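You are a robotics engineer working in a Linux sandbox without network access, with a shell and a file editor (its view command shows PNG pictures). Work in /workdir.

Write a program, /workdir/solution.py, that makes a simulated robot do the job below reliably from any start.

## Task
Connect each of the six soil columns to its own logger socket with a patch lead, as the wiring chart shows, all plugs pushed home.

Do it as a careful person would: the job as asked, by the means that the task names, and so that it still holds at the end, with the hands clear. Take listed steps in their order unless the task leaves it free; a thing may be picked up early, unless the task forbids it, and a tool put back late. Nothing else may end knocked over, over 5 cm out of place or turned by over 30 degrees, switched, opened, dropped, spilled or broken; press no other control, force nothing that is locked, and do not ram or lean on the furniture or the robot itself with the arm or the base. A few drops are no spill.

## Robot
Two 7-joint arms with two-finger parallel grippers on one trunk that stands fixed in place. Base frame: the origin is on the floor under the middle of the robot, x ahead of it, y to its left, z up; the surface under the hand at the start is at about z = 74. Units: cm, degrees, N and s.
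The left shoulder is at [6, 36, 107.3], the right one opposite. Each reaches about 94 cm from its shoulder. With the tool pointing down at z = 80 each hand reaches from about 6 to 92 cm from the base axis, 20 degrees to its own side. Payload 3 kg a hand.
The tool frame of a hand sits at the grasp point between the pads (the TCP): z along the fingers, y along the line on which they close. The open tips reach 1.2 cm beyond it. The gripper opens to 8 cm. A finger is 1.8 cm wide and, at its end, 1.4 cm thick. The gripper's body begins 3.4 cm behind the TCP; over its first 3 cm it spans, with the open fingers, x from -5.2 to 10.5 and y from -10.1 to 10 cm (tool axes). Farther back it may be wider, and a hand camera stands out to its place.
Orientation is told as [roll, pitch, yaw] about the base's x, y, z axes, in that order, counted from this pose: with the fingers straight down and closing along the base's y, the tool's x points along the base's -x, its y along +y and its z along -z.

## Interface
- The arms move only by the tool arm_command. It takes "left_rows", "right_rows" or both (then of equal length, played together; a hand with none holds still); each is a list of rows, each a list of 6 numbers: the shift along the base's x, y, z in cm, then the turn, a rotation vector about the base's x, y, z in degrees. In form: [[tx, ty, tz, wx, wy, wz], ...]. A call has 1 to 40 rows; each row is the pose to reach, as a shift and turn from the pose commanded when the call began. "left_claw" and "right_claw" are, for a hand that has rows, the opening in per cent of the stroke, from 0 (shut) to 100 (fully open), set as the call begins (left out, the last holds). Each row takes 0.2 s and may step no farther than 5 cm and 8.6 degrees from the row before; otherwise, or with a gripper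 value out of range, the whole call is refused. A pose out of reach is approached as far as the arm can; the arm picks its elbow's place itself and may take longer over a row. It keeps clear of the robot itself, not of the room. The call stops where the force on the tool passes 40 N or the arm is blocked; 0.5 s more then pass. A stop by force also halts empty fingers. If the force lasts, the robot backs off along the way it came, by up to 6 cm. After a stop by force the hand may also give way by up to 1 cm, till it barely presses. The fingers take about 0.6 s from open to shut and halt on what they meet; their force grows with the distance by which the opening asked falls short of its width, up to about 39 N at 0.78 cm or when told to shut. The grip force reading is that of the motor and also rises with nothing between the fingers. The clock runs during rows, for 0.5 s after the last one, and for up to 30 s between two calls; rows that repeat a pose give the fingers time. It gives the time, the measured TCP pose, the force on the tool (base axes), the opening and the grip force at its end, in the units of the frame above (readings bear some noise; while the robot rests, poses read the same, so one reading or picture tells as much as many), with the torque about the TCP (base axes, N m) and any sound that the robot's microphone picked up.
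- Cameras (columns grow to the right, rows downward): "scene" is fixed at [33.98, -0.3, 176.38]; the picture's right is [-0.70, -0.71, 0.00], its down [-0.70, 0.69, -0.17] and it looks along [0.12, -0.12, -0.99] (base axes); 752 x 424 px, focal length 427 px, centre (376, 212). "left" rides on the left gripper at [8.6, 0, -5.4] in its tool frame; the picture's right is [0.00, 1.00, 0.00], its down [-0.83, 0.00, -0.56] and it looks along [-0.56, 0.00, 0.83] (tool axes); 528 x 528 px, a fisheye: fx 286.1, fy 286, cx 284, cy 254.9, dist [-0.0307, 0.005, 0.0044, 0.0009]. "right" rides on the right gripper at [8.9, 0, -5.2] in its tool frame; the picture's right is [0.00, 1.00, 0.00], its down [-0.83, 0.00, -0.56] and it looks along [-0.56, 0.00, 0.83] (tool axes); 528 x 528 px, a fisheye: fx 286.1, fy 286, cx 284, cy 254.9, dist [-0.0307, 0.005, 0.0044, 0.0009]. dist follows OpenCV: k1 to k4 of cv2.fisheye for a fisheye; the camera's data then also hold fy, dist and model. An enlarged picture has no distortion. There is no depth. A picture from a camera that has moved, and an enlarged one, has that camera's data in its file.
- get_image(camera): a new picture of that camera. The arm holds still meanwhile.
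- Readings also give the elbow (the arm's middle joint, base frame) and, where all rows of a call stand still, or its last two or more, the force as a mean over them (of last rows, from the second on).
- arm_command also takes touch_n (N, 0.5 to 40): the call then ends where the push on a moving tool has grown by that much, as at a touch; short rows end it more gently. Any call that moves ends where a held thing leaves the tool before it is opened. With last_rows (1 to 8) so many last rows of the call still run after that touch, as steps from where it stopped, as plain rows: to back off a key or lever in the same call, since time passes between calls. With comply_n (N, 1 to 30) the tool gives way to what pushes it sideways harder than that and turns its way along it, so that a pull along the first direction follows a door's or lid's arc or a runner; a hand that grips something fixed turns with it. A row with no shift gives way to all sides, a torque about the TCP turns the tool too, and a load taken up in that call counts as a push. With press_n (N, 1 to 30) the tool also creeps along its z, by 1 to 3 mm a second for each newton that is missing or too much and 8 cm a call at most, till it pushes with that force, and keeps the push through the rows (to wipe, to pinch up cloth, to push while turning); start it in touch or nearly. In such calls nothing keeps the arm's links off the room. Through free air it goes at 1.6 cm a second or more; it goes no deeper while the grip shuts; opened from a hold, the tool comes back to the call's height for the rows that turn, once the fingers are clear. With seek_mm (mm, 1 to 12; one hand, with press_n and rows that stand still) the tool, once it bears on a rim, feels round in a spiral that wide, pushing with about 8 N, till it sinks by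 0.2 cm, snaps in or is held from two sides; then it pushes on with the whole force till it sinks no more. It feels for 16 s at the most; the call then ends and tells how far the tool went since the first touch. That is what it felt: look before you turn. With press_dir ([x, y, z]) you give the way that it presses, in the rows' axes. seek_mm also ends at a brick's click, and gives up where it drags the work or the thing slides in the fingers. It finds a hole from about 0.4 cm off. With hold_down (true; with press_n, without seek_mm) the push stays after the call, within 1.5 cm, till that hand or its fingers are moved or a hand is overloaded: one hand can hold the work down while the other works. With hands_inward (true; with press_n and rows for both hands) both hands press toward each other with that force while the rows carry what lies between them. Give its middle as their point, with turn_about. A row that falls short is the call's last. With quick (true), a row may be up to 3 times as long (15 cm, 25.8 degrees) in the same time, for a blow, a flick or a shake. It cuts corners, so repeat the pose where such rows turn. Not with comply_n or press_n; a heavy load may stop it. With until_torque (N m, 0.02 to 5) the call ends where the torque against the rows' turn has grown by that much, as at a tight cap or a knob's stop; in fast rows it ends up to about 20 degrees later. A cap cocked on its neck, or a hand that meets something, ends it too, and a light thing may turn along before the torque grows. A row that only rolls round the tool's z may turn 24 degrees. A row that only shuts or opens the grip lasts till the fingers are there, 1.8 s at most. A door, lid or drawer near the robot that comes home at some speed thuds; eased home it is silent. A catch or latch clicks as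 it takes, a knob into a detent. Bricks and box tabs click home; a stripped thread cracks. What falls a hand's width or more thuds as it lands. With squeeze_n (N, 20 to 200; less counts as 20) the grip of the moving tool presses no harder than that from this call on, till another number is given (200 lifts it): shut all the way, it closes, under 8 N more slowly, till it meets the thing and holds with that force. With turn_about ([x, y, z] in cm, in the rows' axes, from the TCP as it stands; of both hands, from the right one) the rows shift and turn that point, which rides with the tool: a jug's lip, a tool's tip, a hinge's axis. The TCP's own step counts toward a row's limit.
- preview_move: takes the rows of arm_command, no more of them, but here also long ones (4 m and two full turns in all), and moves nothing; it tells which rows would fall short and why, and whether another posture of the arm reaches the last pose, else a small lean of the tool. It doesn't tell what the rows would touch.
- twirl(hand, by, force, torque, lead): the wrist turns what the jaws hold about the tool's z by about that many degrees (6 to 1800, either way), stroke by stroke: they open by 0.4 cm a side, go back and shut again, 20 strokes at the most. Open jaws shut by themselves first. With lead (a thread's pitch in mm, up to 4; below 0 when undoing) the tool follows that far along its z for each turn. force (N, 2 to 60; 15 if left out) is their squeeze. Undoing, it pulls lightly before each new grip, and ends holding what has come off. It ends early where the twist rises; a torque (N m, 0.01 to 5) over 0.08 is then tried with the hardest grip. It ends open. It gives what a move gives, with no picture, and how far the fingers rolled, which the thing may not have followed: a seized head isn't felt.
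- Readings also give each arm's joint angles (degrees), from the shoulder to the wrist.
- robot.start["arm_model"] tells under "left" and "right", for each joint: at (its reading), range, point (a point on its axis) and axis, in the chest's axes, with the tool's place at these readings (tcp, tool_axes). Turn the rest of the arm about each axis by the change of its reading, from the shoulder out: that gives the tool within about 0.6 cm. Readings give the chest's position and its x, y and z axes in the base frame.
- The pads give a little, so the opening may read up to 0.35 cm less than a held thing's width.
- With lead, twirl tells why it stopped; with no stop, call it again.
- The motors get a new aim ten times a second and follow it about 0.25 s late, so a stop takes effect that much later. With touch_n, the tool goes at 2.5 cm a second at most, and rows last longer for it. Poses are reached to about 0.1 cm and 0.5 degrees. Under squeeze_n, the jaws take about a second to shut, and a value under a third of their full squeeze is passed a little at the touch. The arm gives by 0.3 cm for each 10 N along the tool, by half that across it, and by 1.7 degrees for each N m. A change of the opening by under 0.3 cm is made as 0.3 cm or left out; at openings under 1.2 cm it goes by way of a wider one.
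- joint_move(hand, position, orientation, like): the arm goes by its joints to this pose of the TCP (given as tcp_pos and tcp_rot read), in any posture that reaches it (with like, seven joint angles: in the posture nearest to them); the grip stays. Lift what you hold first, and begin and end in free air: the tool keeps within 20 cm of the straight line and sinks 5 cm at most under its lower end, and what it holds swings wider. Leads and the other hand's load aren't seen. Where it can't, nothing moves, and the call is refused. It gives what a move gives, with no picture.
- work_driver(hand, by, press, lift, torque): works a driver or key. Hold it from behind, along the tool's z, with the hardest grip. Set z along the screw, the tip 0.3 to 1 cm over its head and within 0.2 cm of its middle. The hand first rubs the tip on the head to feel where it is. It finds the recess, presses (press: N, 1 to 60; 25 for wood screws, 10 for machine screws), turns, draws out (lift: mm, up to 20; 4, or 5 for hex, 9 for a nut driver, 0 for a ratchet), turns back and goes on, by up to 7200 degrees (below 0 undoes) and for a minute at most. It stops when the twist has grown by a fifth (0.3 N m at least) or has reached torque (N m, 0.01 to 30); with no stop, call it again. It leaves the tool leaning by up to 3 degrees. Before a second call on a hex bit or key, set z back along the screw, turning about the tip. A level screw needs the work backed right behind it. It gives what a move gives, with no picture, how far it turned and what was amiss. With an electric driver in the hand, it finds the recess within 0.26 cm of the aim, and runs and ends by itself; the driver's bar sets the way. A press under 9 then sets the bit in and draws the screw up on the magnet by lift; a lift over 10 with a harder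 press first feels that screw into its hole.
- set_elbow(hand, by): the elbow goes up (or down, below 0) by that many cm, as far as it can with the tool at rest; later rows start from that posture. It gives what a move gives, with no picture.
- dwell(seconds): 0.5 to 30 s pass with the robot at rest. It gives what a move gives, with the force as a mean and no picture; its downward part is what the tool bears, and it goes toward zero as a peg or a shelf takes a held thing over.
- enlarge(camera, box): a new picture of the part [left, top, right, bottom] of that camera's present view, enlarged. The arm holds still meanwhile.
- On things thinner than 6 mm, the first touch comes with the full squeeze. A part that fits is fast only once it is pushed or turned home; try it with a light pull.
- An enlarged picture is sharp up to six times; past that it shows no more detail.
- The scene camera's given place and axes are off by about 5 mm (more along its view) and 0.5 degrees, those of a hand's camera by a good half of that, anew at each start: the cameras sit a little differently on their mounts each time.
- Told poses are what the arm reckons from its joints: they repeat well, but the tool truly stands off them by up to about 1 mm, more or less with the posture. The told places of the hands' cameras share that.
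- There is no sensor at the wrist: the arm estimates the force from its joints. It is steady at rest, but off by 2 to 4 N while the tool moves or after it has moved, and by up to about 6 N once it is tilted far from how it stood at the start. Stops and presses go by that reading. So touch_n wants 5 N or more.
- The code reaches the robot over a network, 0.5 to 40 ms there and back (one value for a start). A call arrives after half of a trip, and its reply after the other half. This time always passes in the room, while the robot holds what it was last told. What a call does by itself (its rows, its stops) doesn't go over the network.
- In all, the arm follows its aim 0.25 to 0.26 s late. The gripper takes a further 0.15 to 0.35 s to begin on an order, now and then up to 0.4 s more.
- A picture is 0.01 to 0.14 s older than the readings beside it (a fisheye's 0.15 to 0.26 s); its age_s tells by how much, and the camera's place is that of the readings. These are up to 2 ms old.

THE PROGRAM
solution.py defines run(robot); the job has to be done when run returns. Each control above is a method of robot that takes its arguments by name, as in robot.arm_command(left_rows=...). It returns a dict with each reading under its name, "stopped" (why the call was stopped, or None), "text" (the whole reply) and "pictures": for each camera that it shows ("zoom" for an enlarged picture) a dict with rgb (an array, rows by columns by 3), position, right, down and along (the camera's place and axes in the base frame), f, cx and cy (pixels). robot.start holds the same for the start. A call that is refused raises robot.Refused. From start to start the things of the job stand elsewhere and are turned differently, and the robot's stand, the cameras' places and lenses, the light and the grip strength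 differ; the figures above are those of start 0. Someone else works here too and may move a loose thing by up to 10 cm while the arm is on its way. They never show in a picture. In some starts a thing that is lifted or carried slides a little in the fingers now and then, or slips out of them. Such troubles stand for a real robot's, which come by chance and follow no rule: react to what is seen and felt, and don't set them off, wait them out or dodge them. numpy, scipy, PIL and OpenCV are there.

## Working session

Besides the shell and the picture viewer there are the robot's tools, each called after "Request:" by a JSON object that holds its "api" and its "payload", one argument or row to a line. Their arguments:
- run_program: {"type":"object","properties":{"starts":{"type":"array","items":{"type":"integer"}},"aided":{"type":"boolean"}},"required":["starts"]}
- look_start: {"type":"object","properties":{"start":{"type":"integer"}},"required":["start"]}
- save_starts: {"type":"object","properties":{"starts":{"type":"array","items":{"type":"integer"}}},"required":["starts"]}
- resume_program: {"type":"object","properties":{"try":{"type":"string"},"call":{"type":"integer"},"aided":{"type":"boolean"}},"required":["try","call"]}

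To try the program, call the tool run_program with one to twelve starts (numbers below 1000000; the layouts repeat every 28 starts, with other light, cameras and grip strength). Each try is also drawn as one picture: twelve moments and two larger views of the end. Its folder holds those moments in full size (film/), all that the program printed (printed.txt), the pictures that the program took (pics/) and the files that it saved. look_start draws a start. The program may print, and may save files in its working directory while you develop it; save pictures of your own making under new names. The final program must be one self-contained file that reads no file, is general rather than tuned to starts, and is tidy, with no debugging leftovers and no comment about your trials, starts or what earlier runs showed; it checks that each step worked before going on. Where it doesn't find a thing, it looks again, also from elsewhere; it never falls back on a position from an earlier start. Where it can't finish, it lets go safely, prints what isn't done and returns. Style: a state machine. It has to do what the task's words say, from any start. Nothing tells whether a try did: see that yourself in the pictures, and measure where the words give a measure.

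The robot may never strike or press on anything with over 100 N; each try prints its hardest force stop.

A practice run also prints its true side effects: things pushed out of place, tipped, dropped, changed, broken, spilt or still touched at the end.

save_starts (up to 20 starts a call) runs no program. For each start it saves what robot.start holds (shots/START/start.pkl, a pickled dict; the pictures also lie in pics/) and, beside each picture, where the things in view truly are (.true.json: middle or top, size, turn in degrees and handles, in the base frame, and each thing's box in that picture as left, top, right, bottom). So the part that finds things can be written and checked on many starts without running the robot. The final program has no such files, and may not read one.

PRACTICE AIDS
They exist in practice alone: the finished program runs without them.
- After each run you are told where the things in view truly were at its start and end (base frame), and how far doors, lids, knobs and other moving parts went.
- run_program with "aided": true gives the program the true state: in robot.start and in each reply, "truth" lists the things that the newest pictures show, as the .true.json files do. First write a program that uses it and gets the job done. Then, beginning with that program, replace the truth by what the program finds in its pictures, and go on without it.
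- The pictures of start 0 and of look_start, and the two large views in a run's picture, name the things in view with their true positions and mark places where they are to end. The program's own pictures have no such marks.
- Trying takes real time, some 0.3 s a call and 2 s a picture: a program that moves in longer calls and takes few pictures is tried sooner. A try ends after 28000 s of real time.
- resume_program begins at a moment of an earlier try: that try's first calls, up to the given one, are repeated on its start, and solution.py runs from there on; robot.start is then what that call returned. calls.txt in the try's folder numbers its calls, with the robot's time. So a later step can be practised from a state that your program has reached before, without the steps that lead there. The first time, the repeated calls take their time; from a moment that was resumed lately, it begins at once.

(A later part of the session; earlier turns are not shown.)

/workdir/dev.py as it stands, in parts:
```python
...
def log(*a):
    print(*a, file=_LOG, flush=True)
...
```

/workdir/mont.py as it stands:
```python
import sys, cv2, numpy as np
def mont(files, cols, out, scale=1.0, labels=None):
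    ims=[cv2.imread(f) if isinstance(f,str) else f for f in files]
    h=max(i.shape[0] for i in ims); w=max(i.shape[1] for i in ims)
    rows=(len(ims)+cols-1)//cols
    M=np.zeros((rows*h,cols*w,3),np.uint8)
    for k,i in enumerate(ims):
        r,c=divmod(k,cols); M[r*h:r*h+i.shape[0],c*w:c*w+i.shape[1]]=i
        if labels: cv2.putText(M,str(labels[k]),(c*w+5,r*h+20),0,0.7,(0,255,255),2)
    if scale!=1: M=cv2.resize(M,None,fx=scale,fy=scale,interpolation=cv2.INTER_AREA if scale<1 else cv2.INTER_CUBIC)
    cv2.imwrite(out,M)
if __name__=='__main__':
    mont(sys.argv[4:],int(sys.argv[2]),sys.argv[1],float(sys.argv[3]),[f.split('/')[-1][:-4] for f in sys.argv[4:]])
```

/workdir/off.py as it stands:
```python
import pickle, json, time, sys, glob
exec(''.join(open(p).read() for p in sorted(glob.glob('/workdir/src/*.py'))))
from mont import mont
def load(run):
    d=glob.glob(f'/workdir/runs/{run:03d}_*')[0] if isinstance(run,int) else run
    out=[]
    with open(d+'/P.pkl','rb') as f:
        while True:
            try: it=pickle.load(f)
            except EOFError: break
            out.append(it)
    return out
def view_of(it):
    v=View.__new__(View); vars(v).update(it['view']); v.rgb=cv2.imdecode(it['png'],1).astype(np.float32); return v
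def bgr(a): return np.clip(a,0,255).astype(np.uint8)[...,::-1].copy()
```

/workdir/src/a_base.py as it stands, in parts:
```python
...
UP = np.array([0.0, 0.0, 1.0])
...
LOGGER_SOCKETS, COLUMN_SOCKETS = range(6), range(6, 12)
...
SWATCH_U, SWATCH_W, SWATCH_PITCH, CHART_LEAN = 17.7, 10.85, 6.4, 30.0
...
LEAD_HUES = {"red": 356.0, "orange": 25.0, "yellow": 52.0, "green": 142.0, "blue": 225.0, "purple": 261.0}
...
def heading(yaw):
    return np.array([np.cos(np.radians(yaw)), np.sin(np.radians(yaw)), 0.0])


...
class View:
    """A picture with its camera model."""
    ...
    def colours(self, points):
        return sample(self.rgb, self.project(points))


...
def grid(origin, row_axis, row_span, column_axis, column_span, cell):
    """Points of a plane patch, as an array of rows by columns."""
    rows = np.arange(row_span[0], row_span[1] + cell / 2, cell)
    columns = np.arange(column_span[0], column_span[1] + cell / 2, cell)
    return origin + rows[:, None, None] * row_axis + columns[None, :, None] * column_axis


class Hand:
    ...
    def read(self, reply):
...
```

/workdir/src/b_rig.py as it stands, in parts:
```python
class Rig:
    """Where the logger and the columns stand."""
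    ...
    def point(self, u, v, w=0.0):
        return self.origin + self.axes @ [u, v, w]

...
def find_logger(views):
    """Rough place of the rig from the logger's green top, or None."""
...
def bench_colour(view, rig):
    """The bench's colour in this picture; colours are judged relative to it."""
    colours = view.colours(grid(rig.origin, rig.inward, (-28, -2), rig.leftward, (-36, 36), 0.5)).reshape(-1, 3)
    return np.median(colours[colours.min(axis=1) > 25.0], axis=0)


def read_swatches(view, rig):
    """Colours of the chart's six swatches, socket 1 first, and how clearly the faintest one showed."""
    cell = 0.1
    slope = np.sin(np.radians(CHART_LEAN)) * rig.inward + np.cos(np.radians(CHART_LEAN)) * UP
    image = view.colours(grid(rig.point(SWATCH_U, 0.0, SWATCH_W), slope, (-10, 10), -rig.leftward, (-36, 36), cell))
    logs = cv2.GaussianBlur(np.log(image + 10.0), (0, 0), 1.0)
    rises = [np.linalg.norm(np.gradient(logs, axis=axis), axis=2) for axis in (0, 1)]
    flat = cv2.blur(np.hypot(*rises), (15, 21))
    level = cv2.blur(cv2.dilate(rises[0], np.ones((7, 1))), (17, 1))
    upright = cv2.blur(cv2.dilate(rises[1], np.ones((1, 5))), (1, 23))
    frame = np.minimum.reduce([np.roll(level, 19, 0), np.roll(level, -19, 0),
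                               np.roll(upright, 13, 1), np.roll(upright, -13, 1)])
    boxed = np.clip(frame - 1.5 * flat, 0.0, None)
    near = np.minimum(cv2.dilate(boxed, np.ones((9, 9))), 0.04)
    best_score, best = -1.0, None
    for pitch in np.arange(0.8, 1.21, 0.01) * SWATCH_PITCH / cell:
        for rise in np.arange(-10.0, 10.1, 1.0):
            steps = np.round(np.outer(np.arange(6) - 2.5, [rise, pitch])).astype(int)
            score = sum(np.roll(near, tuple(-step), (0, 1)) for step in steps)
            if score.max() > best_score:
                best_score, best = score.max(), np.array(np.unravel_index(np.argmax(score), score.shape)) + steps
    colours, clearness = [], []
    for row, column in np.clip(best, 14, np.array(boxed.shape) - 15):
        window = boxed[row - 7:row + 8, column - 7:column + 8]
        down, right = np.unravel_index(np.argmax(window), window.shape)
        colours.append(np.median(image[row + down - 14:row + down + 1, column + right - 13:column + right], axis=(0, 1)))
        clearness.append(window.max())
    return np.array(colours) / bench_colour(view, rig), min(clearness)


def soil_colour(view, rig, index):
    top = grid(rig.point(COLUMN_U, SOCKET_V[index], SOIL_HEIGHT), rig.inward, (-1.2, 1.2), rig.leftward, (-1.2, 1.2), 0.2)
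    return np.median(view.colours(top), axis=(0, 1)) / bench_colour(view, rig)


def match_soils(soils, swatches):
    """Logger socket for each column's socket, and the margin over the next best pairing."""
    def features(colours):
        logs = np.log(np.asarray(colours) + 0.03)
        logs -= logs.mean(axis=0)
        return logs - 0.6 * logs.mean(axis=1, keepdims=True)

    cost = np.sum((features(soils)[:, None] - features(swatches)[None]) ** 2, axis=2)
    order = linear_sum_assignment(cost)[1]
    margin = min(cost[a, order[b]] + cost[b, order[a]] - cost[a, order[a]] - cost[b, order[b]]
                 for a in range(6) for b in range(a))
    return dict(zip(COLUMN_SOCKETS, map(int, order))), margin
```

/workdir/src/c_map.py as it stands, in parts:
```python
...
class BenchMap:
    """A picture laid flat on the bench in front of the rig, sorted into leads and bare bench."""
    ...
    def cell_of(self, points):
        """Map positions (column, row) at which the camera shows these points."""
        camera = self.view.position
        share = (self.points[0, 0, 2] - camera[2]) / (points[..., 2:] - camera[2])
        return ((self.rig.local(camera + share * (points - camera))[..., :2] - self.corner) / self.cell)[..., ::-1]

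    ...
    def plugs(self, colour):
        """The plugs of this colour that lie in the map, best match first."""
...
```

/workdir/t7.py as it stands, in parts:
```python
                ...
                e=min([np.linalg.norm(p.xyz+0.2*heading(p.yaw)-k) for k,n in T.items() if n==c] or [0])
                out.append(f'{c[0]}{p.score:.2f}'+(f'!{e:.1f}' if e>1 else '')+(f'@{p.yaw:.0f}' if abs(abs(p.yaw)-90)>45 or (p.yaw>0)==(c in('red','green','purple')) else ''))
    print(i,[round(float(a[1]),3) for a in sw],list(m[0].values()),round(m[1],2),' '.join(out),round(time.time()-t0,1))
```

Request:
{"api": "run_program", "payload": {
  "starts": [0,1,2,3,5,7]
}}

```text
start 0: the program ran to its end; ended at 36 s after 28 calls; force stops 0; side effects: none; picture: runs/008_start0/film.png
truly, at the start (base frame, cm): red patch lead middle [42.8, 5.7, 74.3]; red jack plug middle [38.5, -8.5, 74.6], turned 82.0 degrees; red jack plug middle [42.5, -9.1, 74.6], turned -121.0 degrees; yellow patch lead middle [34.9, -39.2, 73.4]; yellow jack plug middle [40.4, -25.5, 74.6], turned -68.0 degrees; yellow jack plug middle [43.9, -27.5, 74.6], turned -46.0 degrees; green patch lead middle [46.3, 5.1, 74.5]; green jack plug middle [48.9, -10.7, 74.6], turned 157.0 degrees; green jack plug middle [52.4, -6.5, 74.6], turned 2.0 degrees; blue patch lead middle [46.1, -35.1, 74.3]; blue jack plug middle [47.3, -20.1, 74.6], turned 107.0 degrees; blue jack plug middle [50.9, -21.9, 74.6], turned 18.0 degrees; purple patch lead middle [61.0, 8.2, 74.3]; purple jack plug middle [59.7, -6.5, 74.6], turned 124.0 degrees; purple jack plug middle [63.7, -6.3, 74.6], turned 68.0 degrees; orange patch lead middle [63.5, -40.0, 74.3]
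truly, at the end (base frame, cm): red patch lead middle [42.8, 5.7, 74.3]; red jack plug middle [38.5, -8.5, 74.6], turned 82.0 degrees; red jack plug middle [42.5, -9.1, 74.6], turned -121.0 degrees; yellow patch lead middle [34.9, -39.2, 73.4]; yellow jack plug middle [40.4, -25.5, 74.6], turned -68.0 degrees; yellow jack plug middle [43.9, -27.5, 74.6], turned -46.0 degrees; green patch lead middle [46.3, 5.1, 74.5]; green jack plug middle [48.9, -10.7, 74.6], turned 157.0 degrees; green jack plug middle [52.4, -6.5, 74.6], turned 2.0 degrees; blue patch lead middle [46.1, -35.1, 74.3]; blue jack plug middle [47.3, -20.1, 74.6], turned 107.0 degrees; blue jack plug middle [50.9, -21.9, 74.6], turned 18.0 degrees; purple patch lead middle [61.0, 8.2, 74.3]; purple jack plug middle [59.7, -6.5, 74.6], turned 124.0 degrees; purple jack plug middle [63.7, -6.3, 74.6], turned 68.0 degrees; orange patch lead middle [63.5, -40.0, 74.3]
fit left (array([ 66.89, -12.15,  73.89]), np.float64(-0.28)) [-0.22 -0.06  0.15]
fit right (array([ 67.02, -12.03,  74.06]), np.float64(-0.06)) [-0.62 -0.23 -0.4 ]

start 1: the program ran to its end; ended at 37 s after 28 calls; force stops 0; side effects: none; picture: runs/008_start1/film.png
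truly, at the start (base frame, cm): red patch lead middle [45.0, 15.0, 74.3]; red jack plug middle [43.5, -0.3, 74.6], turned 87.0 degrees; red jack plug middle [47.0, 1.2, 74.6], turned -64.0 degrees; yellow patch lead middle [39.7, -41.4, 73.2]; yellow jack plug middle [45.8, -28.1, 74.6], turned -114.0 degrees; yellow jack plug middle [49.2, -30.3, 74.6], turned -72.0 degrees; green patch lead middle [53.0, 7.1, 74.3]; green jack plug middle [53.8, -7.4, 74.6], turned -59.0 degrees; green jack plug middle [57.9, -7.1, 74.6], turned 114.0 degrees; blue patch lead middle [58.8, -30.0, 74.3]; blue jack plug middle [52.9, -17.1, 74.6], turned 164.0 degrees; blue jack plug middle [56.4, -15.2, 74.6], turned 102.0 degrees; purple patch lead middle [60.1, 10.3, 74.3]; purple jack plug middle [62.4, -4.3, 74.6], turned 138.0 degrees; purple jack plug middle [66.3, -3.1, 74.6], turned 82.0 degrees; orange patch lead middle [65.1, -39.6, 74.3]
truly, at the end (base frame, cm): red patch lead middle [45.0, 15.0, 74.3]; red jack plug middle [43.5, -0.3, 74.6], turned 87.0 degrees; red jack plug middle [47.0, 1.2, 74.6], turned -64.0 degrees; yellow patch lead middle [39.7, -41.4, 73.2]; yellow jack plug middle [45.8, -28.1, 74.6], turned -114.0 degrees; yellow jack plug middle [49.2, -30.3, 74.6], turned -72.0 degrees; green patch lead middle [53.0, 7.1, 74.3]; green jack plug middle [53.8, -7.4, 74.6], turned -59.0 degrees; green jack plug middle [57.9, -7.1, 74.6], turned 114.0 degrees; blue patch lead middle [58.8, -30.0, 74.3]; blue jack plug middle [52.9, -17.1, 74.6], turned 164.0 degrees; blue jack plug middle [56.4, -15.2, 74.6], turned 102.0 degrees; purple patch lead middle [60.1, 10.3, 74.3]; purple jack plug middle [62.4, -4.3, 74.6], turned 138.0 degrees; purple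 jack plug middle [66.3, -3.1, 74.6], turned 82.0 degrees; orange patch lead middle [65.1, -39.6, 74.3]
fit left (array([ 72.06, -11.94,  74.  ]), np.float64(0.43)) [-0.5   0.    0.53]
fit right (array([ 72.03, -12.14,  74.05]), np.float64(-0.28)) [-0.18 -0.05 -0.32]

start 2: the program ran to its end; ended at 39 s after 28 calls; force stops 0; side effects: none; picture: runs/008_start2/film.png
truly, at the start (base frame, cm): red patch lead middle [51.0, 27.0, 74.3]; red jack plug middle [49.6, 12.4, 74.6], turned 84.0 degrees; red jack plug middle [53.6, 12.5, 74.6], turned 77.0 degrees; yellow patch lead middle [46.4, -14.8, 74.1]; yellow jack plug middle [49.6, -0.4, 74.6], turned -107.0 degrees; yellow jack plug middle [53.4, -1.8, 74.6], turned -17.0 degrees; green patch lead middle [61.2, 30.1, 74.3]; green jack plug middle [60.0, 15.4, 74.6], turned 100.0 degrees; green jack plug middle [64.0, 15.6, 74.6], turned 136.0 degrees; blue patch lead middle [62.9, -13.5, 74.3]; blue jack plug middle [57.5, 0.3, 74.6], turned 94.0 degrees; blue jack plug middle [61.4, 1.2, 74.6], turned 106.0 degrees; purple patch lead middle [74.7, 20.8, 74.3]; purple jack plug middle [70.9, 7.5, 74.6], turned -23.0 degrees; purple jack plug middle [74.5, 5.7, 74.6], turned 81.0 degrees; orange patch lead middle [73.7, -20.2, 74.3]
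truly, at the end (base frame, cm): red patch lead middle [51.0, 27.0, 74.3]; red jack plug middle [49.6, 12.4, 74.6], turned 84.0 degrees; red jack plug middle [53.6, 12.5, 74.6], turned 77.0 degrees; yellow patch lead middle [46.4, -14.8, 74.1]; yellow jack plug middle [49.6, -0.4, 74.6], turned -107.0 degrees; yellow jack plug middle [53.4, -1.8, 74.6], turned -17.0 degrees; green patch lead middle [61.2, 30.1, 74.3]; green jack plug middle [60.0, 15.4, 74.6], turned 100.0 degrees; green jack plug middle [64.0, 15.6, 74.6], turned 136.0 degrees; blue patch lead middle [62.9, -13.5, 74.3]; blue jack plug middle [57.5, 0.3, 74.6], turned 94.0 degrees; blue jack plug middle [61.4, 1.2, 74.6], turned 106.0 degrees; purple patch lead middle [74.7, 20.8, 74.3]; purple jack plug middle [70.9, 7.5, 74.6], turned -23.0 degrees; purple jack plug middle [74.5, 5.7, 74.6], turned 81.0 degrees; orange patch lead middle [73.7, -20.2, 74.3]
fit left (array([77.04,  2.96, 74.07]), np.float64(0.02)) [-0.18 -0.32  0.18]
fit right (array([76.84,  2.81, 74.1 ]), np.float64(-0.25)) [-0.07 -0.06 -0.71]

start 3: the program ran to its end; ended at 37 s after 28 calls; force stops 0; side effects: none; picture: runs/008_start3/film.png
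truly, at the start (base frame, cm): red patch lead middle [47.2, 3.3, 74.3]; red jack plug middle [45.0, -11.3, 74.6], turned 79.0 degrees; red jack plug middle [49.0, -11.3, 74.6], turned 119.0 degrees; yellow patch lead middle [41.1, -38.0, 74.0]; yellow jack plug middle [44.4, -23.6, 74.6], turned -42.0 degrees; yellow jack plug middle [48.2, -25.1, 74.6], turned -17.0 degrees; green patch lead middle [56.1, 9.9, 74.3]; green jack plug middle [50.0, -4.0, 74.6], turned 38.0 degrees; green jack plug middle [55.3, -4.5, 74.6], turned -113.0 degrees; blue patch lead middle [55.5, -35.2, 74.3]; blue jack plug middle [52.5, -21.2, 74.6], turned 171.0 degrees; blue jack plug middle [56.5, -20.1, 74.6], turned 136.0 degrees; purple patch lead middle [59.5, -0.2, 74.3]; purple jack plug middle [60.4, -14.9, 74.6], turned 136.0 degrees; purple jack plug middle [64.3, -14.2, 74.6], turned 35.0 degrees; orange patch lead middle [58.0, -38.2, 74.4]
truly, at the end (base frame, cm): red patch lead middle [47.2, 3.3, 74.3]; red jack plug middle [45.0, -11.3, 74.6], turned 79.0 degrees; red jack plug middle [49.0, -11.3, 74.6], turned 119.0 degrees; yellow patch lead middle [41.1, -38.0, 74.0]; yellow jack plug middle [44.4, -23.6, 74.6], turned -42.0 degrees; yellow jack plug middle [48.2, -25.1, 74.6], turned -17.0 degrees; green patch lead middle [56.1, 9.9, 74.3]; green jack plug middle [50.0, -4.0, 74.6], turned 38.0 degrees; green jack plug middle [55.3, -4.5, 74.6], turned -113.0 degrees; blue patch lead middle [55.5, -35.2, 74.3]; blue jack plug middle [52.5, -21.2, 74.6], turned 171.0 degrees; blue jack plug middle [56.5, -20.1, 74.6], turned 136.0 degrees; purple patch lead middle [59.5, -0.2, 74.3]; purple jack plug middle [60.4, -14.9, 74.6], turned 136.0 degrees; purple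 jack plug middle [64.3, -14.2, 74.6], turned 35.0 degrees; orange patch lead middle [58.0, -38.2, 74.4]
fit left (array([ 71.96, -17.11,  74.09]), np.float64(-0.09)) [ 0.36 -0.28 -0.18]
fit right (array([ 71.98, -17.17,  73.99]), np.float64(-0.21)) [-0.39 -0.04  0.68]

start 5: the program ran to its end; ended at 38 s after 28 calls; force stops 0; side effects: none; picture: runs/008_start5/film.png
truly, at the start (base frame, cm): red patch lead middle [51.8, 18.0, 74.3]; red jack plug middle [50.4, 3.3, 74.6], turned 84.0 degrees; red jack plug middle [54.4, 3.4, 74.6], turned 77.0 degrees; yellow patch lead middle [48.2, -34.8, 74.2]; yellow jack plug middle [49.9, -20.1, 74.6], turned 11.0 degrees; yellow jack plug middle [53.7, -21.1, 74.6], turned 9.0 degrees; green patch lead middle [63.9, 6.8, 74.3]; green jack plug middle [56.9, -6.2, 74.6], turned 70.0 degrees; green jack plug middle [60.7, -7.6, 74.6], turned 109.0 degrees; blue patch lead middle [61.7, -35.2, 74.3]; blue jack plug middle [57.6, -21.0, 74.6], turned 89.0 degrees; blue jack plug middle [61.5, -20.4, 74.6], turned 101.0 degrees; purple patch lead middle [73.0, 12.3, 74.5]; purple jack plug middle [66.7, -1.0, 74.6], turned 88.0 degrees; purple jack plug middle [70.6, -2.1, 74.6], turned 78.0 degrees; orange patch lead middle [70.6, -35.3, 74.3]
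truly, at the end (base frame, cm): red patch lead middle [51.8, 18.0, 74.3]; red jack plug middle [50.4, 3.3, 74.6], turned 84.0 degrees; red jack plug middle [54.4, 3.4, 74.6], turned 77.0 degrees; yellow patch lead middle [48.2, -34.8, 74.2]; yellow jack plug middle [49.9, -20.1, 74.6], turned 11.0 degrees; yellow jack plug middle [53.7, -21.1, 74.6], turned 9.0 degrees; green patch lead middle [63.9, 6.8, 74.3]; green jack plug middle [56.9, -6.2, 74.6], turned 70.0 degrees; green jack plug middle [60.7, -7.6, 74.6], turned 109.0 degrees; blue patch lead middle [61.7, -35.2, 74.3]; blue jack plug middle [57.6, -21.0, 74.6], turned 89.0 degrees; blue jack plug middle [61.5, -20.4, 74.6], turned 101.0 degrees; purple patch lead middle [73.0, 12.3, 74.5]; purple jack plug middle [66.7, -1.0, 74.6], turned 88.0 degrees; purple jack plug middle [70.6, -2.1, 74.6], turned 78.0 degrees; orange patch lead middle [70.6, -35.3, 74.3]
fit left (array([ 77.1 , -11.94,  74.04]), np.float64(0.23)) [-0.3  -0.16  0.28]
fit right (array([ 77.02, -12.02,  74.  ]), np.float64(-0.17)) [-0.11  0.24 -0.01]

start 7: the program ran to its end; ended at 37 s after 28 calls; force stops 0; side effects: none; picture: runs/008_start7/film.png
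truly, at the start (base frame, cm): red patch lead middle [45.6, 10.9, 74.3]; red jack plug middle [43.1, -3.6, 74.6], turned 79.0 degrees; red jack plug middle [47.1, -3.7, 74.6], turned 72.0 degrees; yellow patch lead middle [44.1, -37.7, 74.3]; yellow jack plug middle [43.8, -23.0, 74.6], turned 108.0 degrees; yellow jack plug middle [47.8, -23.4, 74.6], turned 53.0 degrees; green patch lead middle [58.4, 15.2, 74.3]; green jack plug middle [53.4, 1.3, 74.6], turned 85.0 degrees; green jack plug middle [57.3, 0.5, 74.6], turned 120.0 degrees; blue patch lead middle [57.2, -22.9, 74.3]; blue jack plug middle [51.9, -9.3, 74.6], turned -162.0 degrees; blue jack plug middle [55.8, -8.0, 74.6], turned 177.0 degrees; purple patch lead middle [69.0, 17.6, 76.5]; purple jack plug middle [64.0, 4.8, 74.6], turned 61.0 degrees; purple jack plug middle [68.0, 4.1, 74.6], turned 61.0 degrees; orange patch lead middle [59.4, -34.8, 74.3]
truly, at the end (base frame, cm): red patch lead middle [45.6, 10.9, 74.3]; red jack plug middle [43.1, -3.6, 74.6], turned 79.0 degrees; red jack plug middle [47.1, -3.7, 74.6], turned 72.0 degrees; yellow patch lead middle [44.1, -37.7, 74.3]; yellow jack plug middle [43.8, -23.0, 74.6], turned 108.0 degrees; yellow jack plug middle [47.8, -23.4, 74.6], turned 53.0 degrees; green patch lead middle [58.4, 15.2, 74.3]; green jack plug middle [53.4, 1.3, 74.6], turned 85.0 degrees; green jack plug middle [57.3, 0.5, 74.6], turned 120.0 degrees; blue patch lead middle [57.2, -22.9, 74.3]; blue jack plug middle [51.9, -9.3, 74.6], turned -162.0 degrees; blue jack plug middle [55.8, -8.0, 74.6], turned 177.0 degrees; purple patch lead middle [69.0, 17.6, 76.5]; purple jack plug middle [64.0, 4.8, 74.6], turned 61.0 degrees; purple jack plug middle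 [68.0, 4.1, 74.6], turned 61.0 degrees; orange patch lead middle [59.4, -34.8, 74.3]
fit left (array([72.01, -7.1 , 74.02]), np.float64(-0.13)) [-0.14 -0.03  0.03]
fit right (array([72.07, -7.14, 73.95]), np.float64(-0.4)) [-0.02 -0.3  -0.12]
```

```bash
cd /workdir && grep -h mount runs/008_*/log.txt | awk '{print $NF}' | cut -c1-4 | tr '\n' ' '; cat > t9.py <<'E'
from off import *
ims=[]
for d in sorted(glob.glob('runs/008_*')):
    P=load(d)
    rig=Rig(*P[-1]['note']['rig'])
    vs=[view_of(P[4]),view_of(P[9])]
    for v in vs:
        cell=0.1
        slope = np.sin(np.radians(CHART_LEAN)) * rig.inward + np.cos(np.radians(CHART_LEAN)) * UP
        image = v.colours(grid(rig.point(SWATCH_U, 0.0, SWATCH_W), -slope, (-10, 10), -rig.leftward, (-36, 36), cell))
        ims.append(bgr(image))
    sw=[read_swatches(v,rig) for v in vs]
    soils=[soil_colour(vs[k>8],rig,k) for k in COLUMN_SOCKETS]
    print(d,[(round(float(c),3),list(match_soils(soils,s)[0].values()),round(match_soils(soils,s)[1],2)) for s,c in sw])
mont(ims,2,'v/a.png')
mont([bgr(v.rgb) for v in vs],2,'v/b.png')
E
python3 t9.py
```

```text
meas 0.91 meas 0.72 meas 0.94 meas 0.70 meas 0.95 meas 0.76 meas 0.95 meas 0.83 meas 0.94 meas 0.72 meas 0.95 meas 0.75 runs/008_start0 [(0.046, [2, 0, 4, 1, 5, 3], np.float32(0.14)), (0.053, [3, 1, 2, 0, 4, 5], np.float32(0.0))]
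runs/008_start1 [(0.062, [2, 0, 4, 1, 5, 3], np.float32(0.18)), (0.069, [2, 0, 4, 1, 5, 3], np.float32(0.18))]
runs/008_start2 [(0.046, [4, 1, 3, 0, 2, 5], np.float32(0.0)), (0.053, [2, 0, 4, 1, 5, 3], np.float32(0.18))]
runs/008_start3 [(0.074, [2, 0, 4, 1, 5, 3], np.float32(0.16)), (0.076, [2, 0, 4, 1, 5, 3], np.float32(0.16))]
runs/008_start5 [(0.144, [2, 0, 4, 1, 5, 3], np.float32(0.15)), (0.068, [2, 0, 4, 1, 5, 3], np.float32(0.15))]
runs/008_start7 [(0.0, [3, 1, 2, 0, 5, 4], np.float32(0.0)), (0.073, [2, 0, 4, 1, 5, 3], np.float32(0.19))]
```

View /workdir/v/a.png

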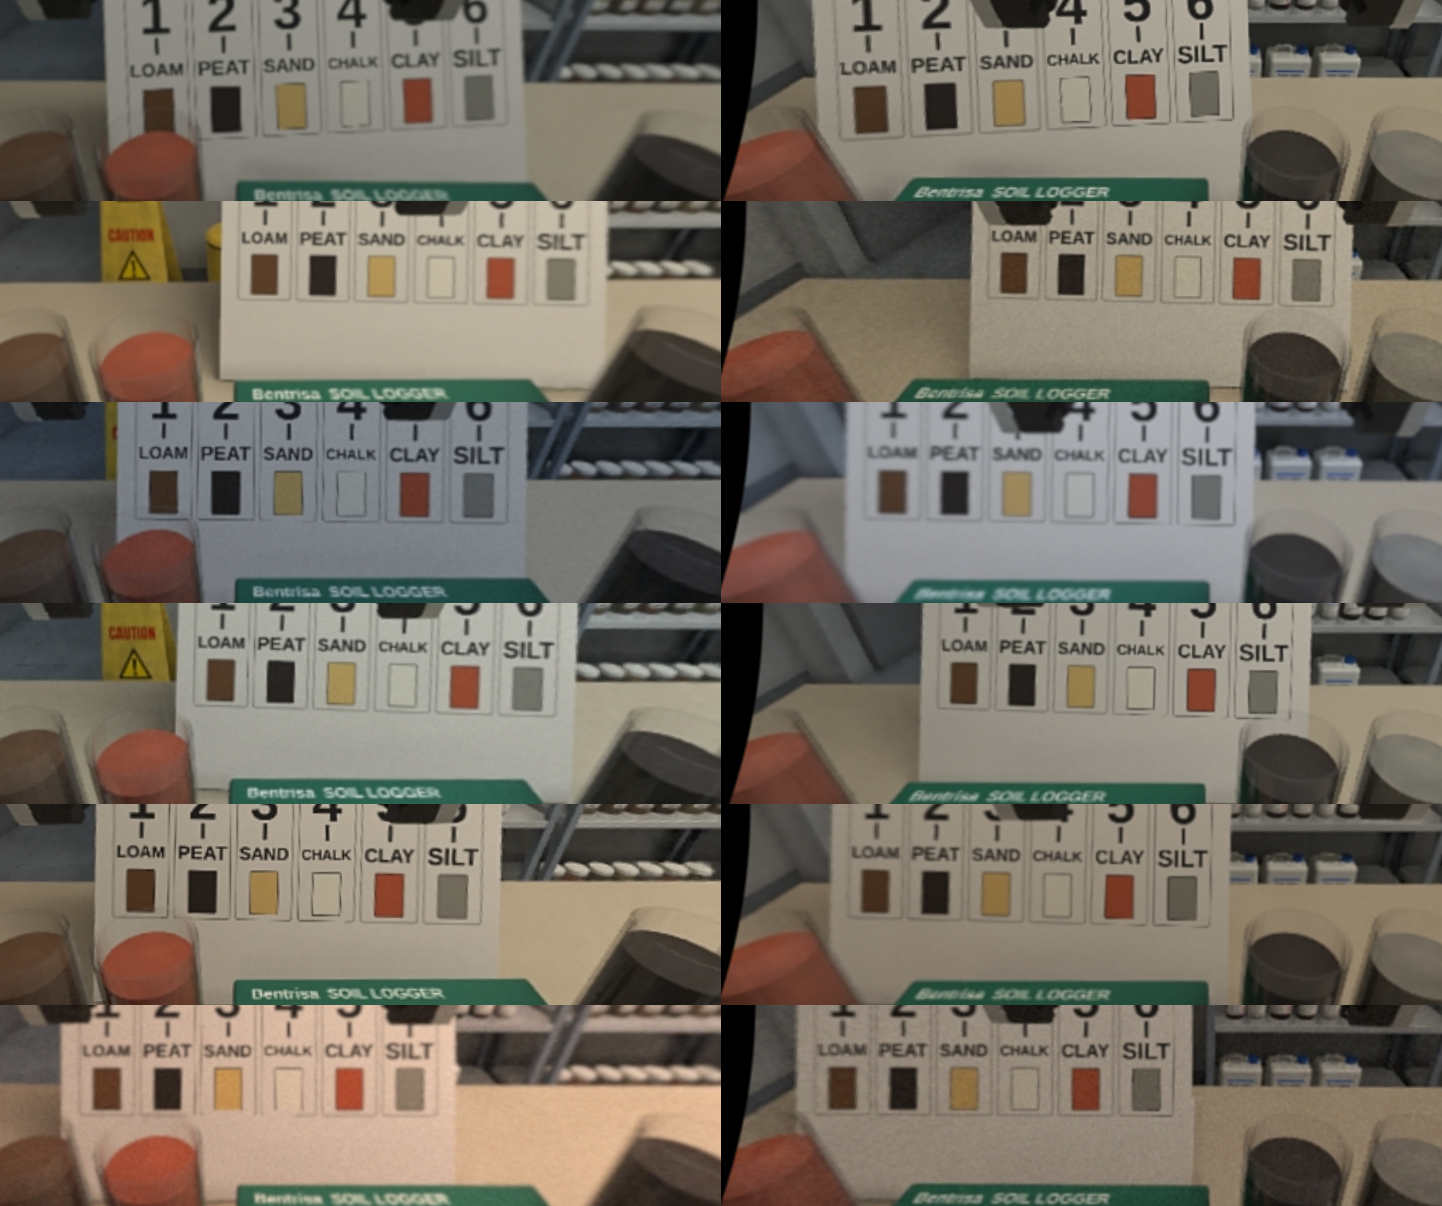

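View /workdir/v/b.png

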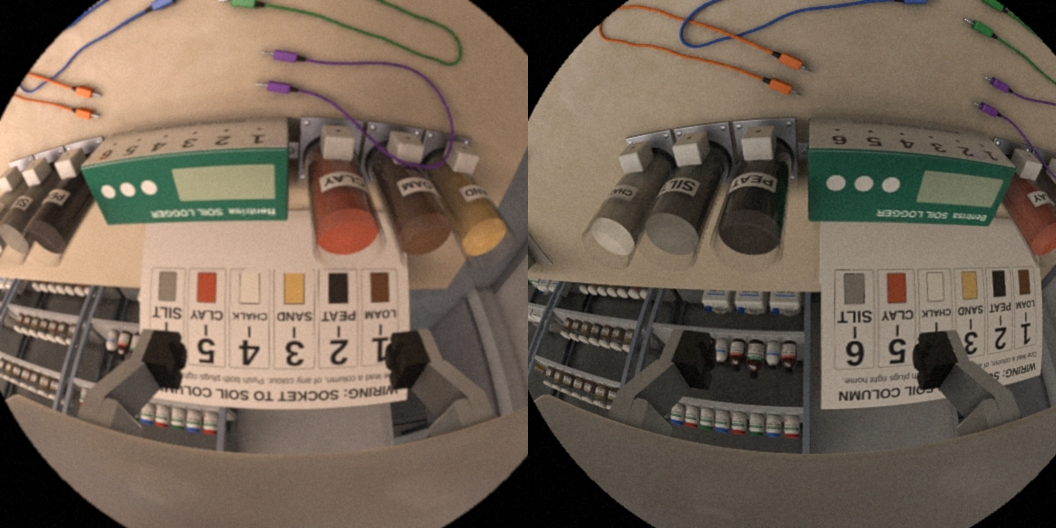

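```bash
cd /workdir && python3 - <<'E'
s=open('src/b_rig.py').read()
a=s.index('def read_swatches'); b=s.index('def soil_colour')
s=s[:a]+'''def read_swatches(view, rig):
    """Colours of the row of six swatches on the chart, socket 1 first."""
    slope = np.sin(np.radians(CHART_LEAN)) * rig.inward + np.cos(np.radians(CHART_LEAN)) * UP
    pitch, half_width, half_height = 32, 4, 6
    best_score, best = -1.0, None
    for scale in np.arange(0.8, 1.25, 0.015):
        image = view.colours(grid(rig.point(SWATCH_U, 0.0, SWATCH_W), slope, (-10, 10), -rig.leftward, (-40, 40),
                                  scale * SWATCH_PITCH / pitch))
        logs = np.log(image + 10.0)
        size = (2 * half_width + 1, 2 * half_height + 1)
        inside = cv2.blur(logs, size)
        uneven = np.sqrt(np.maximum(cv2.blur(logs ** 2, size) - inside ** 2, 0.0).sum(axis=2))
        beside, below = cv2.blur(logs, (3, size[1])), cv2.blur(logs, (size[0], 2))
        card = [np.roll(beside, 11, 1), np.roll(beside, -11, 1), np.roll(below, 12, 0), np.roll(below, -12, 0)]
        contrast = np.min([np.linalg.norm(inside - side, axis=2) for side in card], axis=0)
        boxed = np.clip(contrast - uneven - np.linalg.norm(card[0] - card[1], axis=2), 0.0, 0.3)
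        boxed = np.sqrt(cv2.blur(boxed, (3, 3)).clip(0.0))
        for rise in np.arange(-4.0, 4.1, 0.5):
            steps = np.round(np.outer(np.arange(6) - 2.5, [rise, pitch])).astype(int)
            score = sum(np.roll(boxed, tuple(-step), (0, 1)) for step in steps)
            if score.max() > best_score:
                rows, columns = ((np.unravel_index(np.argmax(score), score.shape) + steps) % score.shape).T
                best_score, best = score.max(), cv2.blur(image, (5, 7))[rows, columns]
    return best / bench_colour(view, rig)


'''+s[b:]
s=s.replace('''    """Logger socket for each column's socket, and the margin over the next best pairing."""''','''    """Logger socket for each column's socket, the worst colour misfit and the margin over the next best pairing."""''')
s=s.replace("return dict(zip(COLUMN_SOCKETS, map(int, order))), margin","return dict(zip(COLUMN_SOCKETS, map(int, order))), float(cost[range(6), order].max()), float(margin)")
open('src/b_rig.py','w').write(s)
E
cat > t9.py <<'E'
from off import *
for d in sorted(glob.glob('runs/008_*')):
    P=load(d); t0=time.time()
    rig=Rig(*P[-1]['note']['rig'])
    vs=[view_of(P[4]),view_of(P[9])]
    sw=[read_swatches(v,rig) for v in vs]
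    soils=[soil_colour(vs[k>8],rig,k) for k in COLUMN_SOCKETS]
    ms=[match_soils(soils,s) for s in sw]
    print(d,[(list(m[0].values())==[2,0,4,1,5,3],round(m[1],3),round(m[2],2)) for m in ms],time.time()-t0)
out=[]
for i in range(30):
    s=pickle.load(open(f'shots/{i}/start.pkl','rb'))
    vs=[View(s['pictures'][n]) for n in ('left','right')]
    rig=find_logger(vs); rig=Rig(rig.origin+[0.25,0,0],0)
    soils=[soil_colour(vs[k>8],rig,k) for k in COLUMN_SOCKETS]
    ms=[match_soils(soils,read_swatches(v,rig)) for v in vs]
    out+=[(int(list(m[0].values())==[2,0,4,1,5,3]),round(m[1],2),round(m[2],2)) for m in ms]
print(sorted(out))
E
python3 t9.py
```

```text
runs/008_start0 [(True, 0.083, 0.13), (True, 0.076, 0.17)] 0.7001042366027832
runs/008_start1 [(True, 0.046, 0.18), (True, 0.061, 0.18)] 0.6774156093597412
runs/008_start2 [(True, 0.068, 0.18), (True, 0.05, 0.18)] 0.6938481330871582
runs/008_start3 [(True, 0.053, 0.16), (True, 0.068, 0.16)] 0.7045519351959229
runs/008_start5 [(True, 0.075, 0.15), (True, 0.071, 0.15)] 0.7602839469909668
runs/008_start7 [(True, 0.051, 0.16), (True, 0.052, 0.19)] 0.7368950843811035
[(0, 0.05, 0.03), (0, 0.06, 0.0), (0, 0.07, 0.0), (0, 0.07, 0.01), (0, 0.07, 0.02), (0, 0.07, 0.07), (0, 0.07, 0.11), (0, 0.08, 0.01), (0, 0.08, 0.11), (0, 0.09, 0.01), (0, 0.09, 0.04), (0, 0.09, 0.04), (0, 0.09, 0.06), (0, 0.1, 0.03), (0, 0.1, 0.05), (0, 0.1, 0.06), (0, 0.1, 0.09), (0, 0.1, 0.09), (0, 0.11, 0.03), (0, 0.11, 0.06), (0, 0.11, 0.11), (0, 0.12, 0.0), (0, 0.12, 0.03), (0, 0.12, 0.05), (0, 0.12, 0.06), (0, 0.13, 0.0), (0, 0.13, 0.02), (0, 0.13, 0.02), (0, 0.13, 0.05), (0, 0.14, 0.06), (0, 0.14, 0.08), (0, 0.14, 0.1), (0, 0.15, 0.0), (0, 0.15, 0.0), (0, 0.16, 0.07), (0, 0.17, 0.05), (0, 0.17, 0.05), (0, 0.17, 0.06), (0, 0.18, 0.07), (0, 0.19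, 0.06), (0, 0.2, 0.05), (0, 0.21, 0.03), (0, 0.21, 0.08), (0, 0.22, 0.01), (0, 0.22, 0.03), (0, 0.25, 0.04), (0, 0.26, 0.0), (0, 0.27, 0.04), (0, 0.28, 0.12), (0, 0.29, 0.01), (0, 0.29, 0.03), (0, 0.3, 0.06), (0, 0.32, 0.02), (0, 0.33, 0.0), (0, 0.34, 0.11), (0, 0.4, 0.0), (0, 0.46, 0.03), (0, 2.39, 0.04), (1, 0.01, 0.15), (1, 0.05, 0.19)]
```

```bash
cd /workdir && cat > t10.py <<'E'
from off import *
ims=[];raw=[]
for d in sorted(glob.glob('runs/008_*'))[::2]:
    P=load(d); t0=time.time()
    rig=Rig(*P[-1]['note']['rig'])
    for k in (8,12):
        v=view_of(P[k])
        raw.append(bgr(v.rgb))
        M=BenchMap(v,rig,bench_colour(v,rig),(-33,1),(-44,44),0.1)
        im=bgr(v.colours(M.points))
        im[M.dark]=(255,255,255)
        for c in LEAD_HUES:
            for p in M.plugs(c):
                q=M.cell_of(np.array([p.xyz,p.xyz+3*heading(p.yaw)])).astype(int)
                cv2.line(im,tuple(q[0]),tuple(q[1]),(0,0,0),1)
                cv2.putText(im,f'{c[0]}{p.score:.2f}',tuple(q[0]+[0,-10]),0,0.5,(0,255,255),1)
        ims.append(im)
mont(ims,2,'v/a.png',0.9)
mont(raw[:2],2,'v/b.png')
E
python3 t10.py
```

```text
(no output)
```

View /workdir/v/a.png

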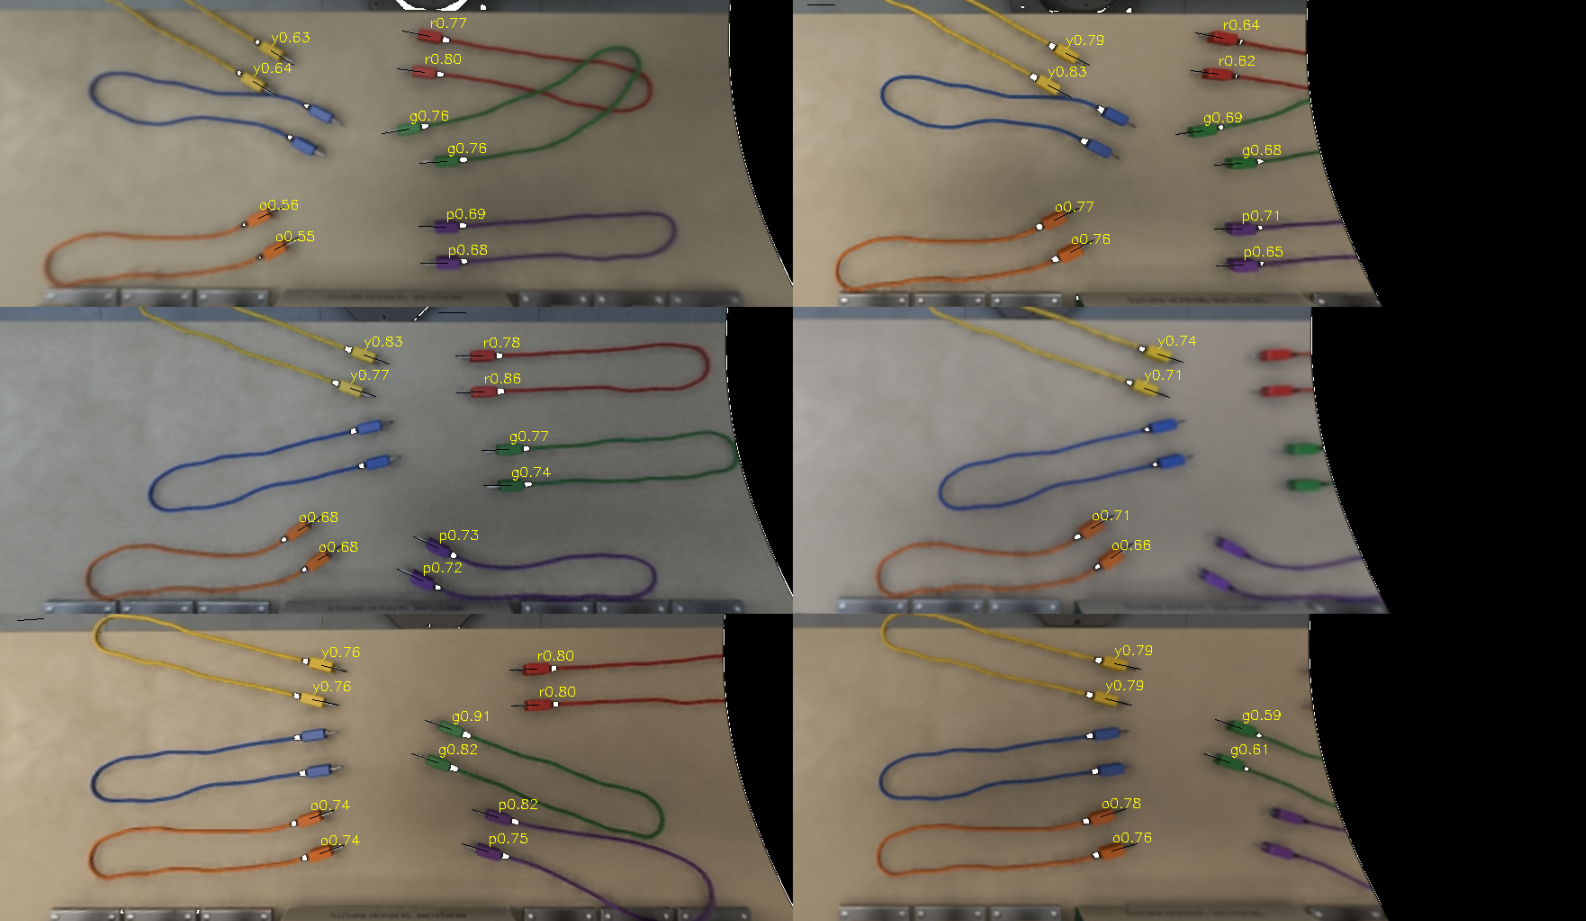

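```bash
cd /workdir && python3 - <<'E'
import pickle, numpy as np
from mont import mont
S=pickle.load(open('runs/006_start0/S.pkl','rb')); print(list(S))
ks=[k for k in ('graspz','liftz','frontz','pre1') if k in S]
mont([S[k]['rgb'][...,::-1].copy() for k in ks],4,'v/a.png',0.75,ks)
E
```

```text
['pre0', 'pre1', 'pre2', 'grasp', 'graspz', 'lift', 'liftz', 'front', 'frontz', 'side', 'sidez', 'side1z', 'side2z', 'inz', 'openz', 'after', 'side3z', 'side3', 'over']
```

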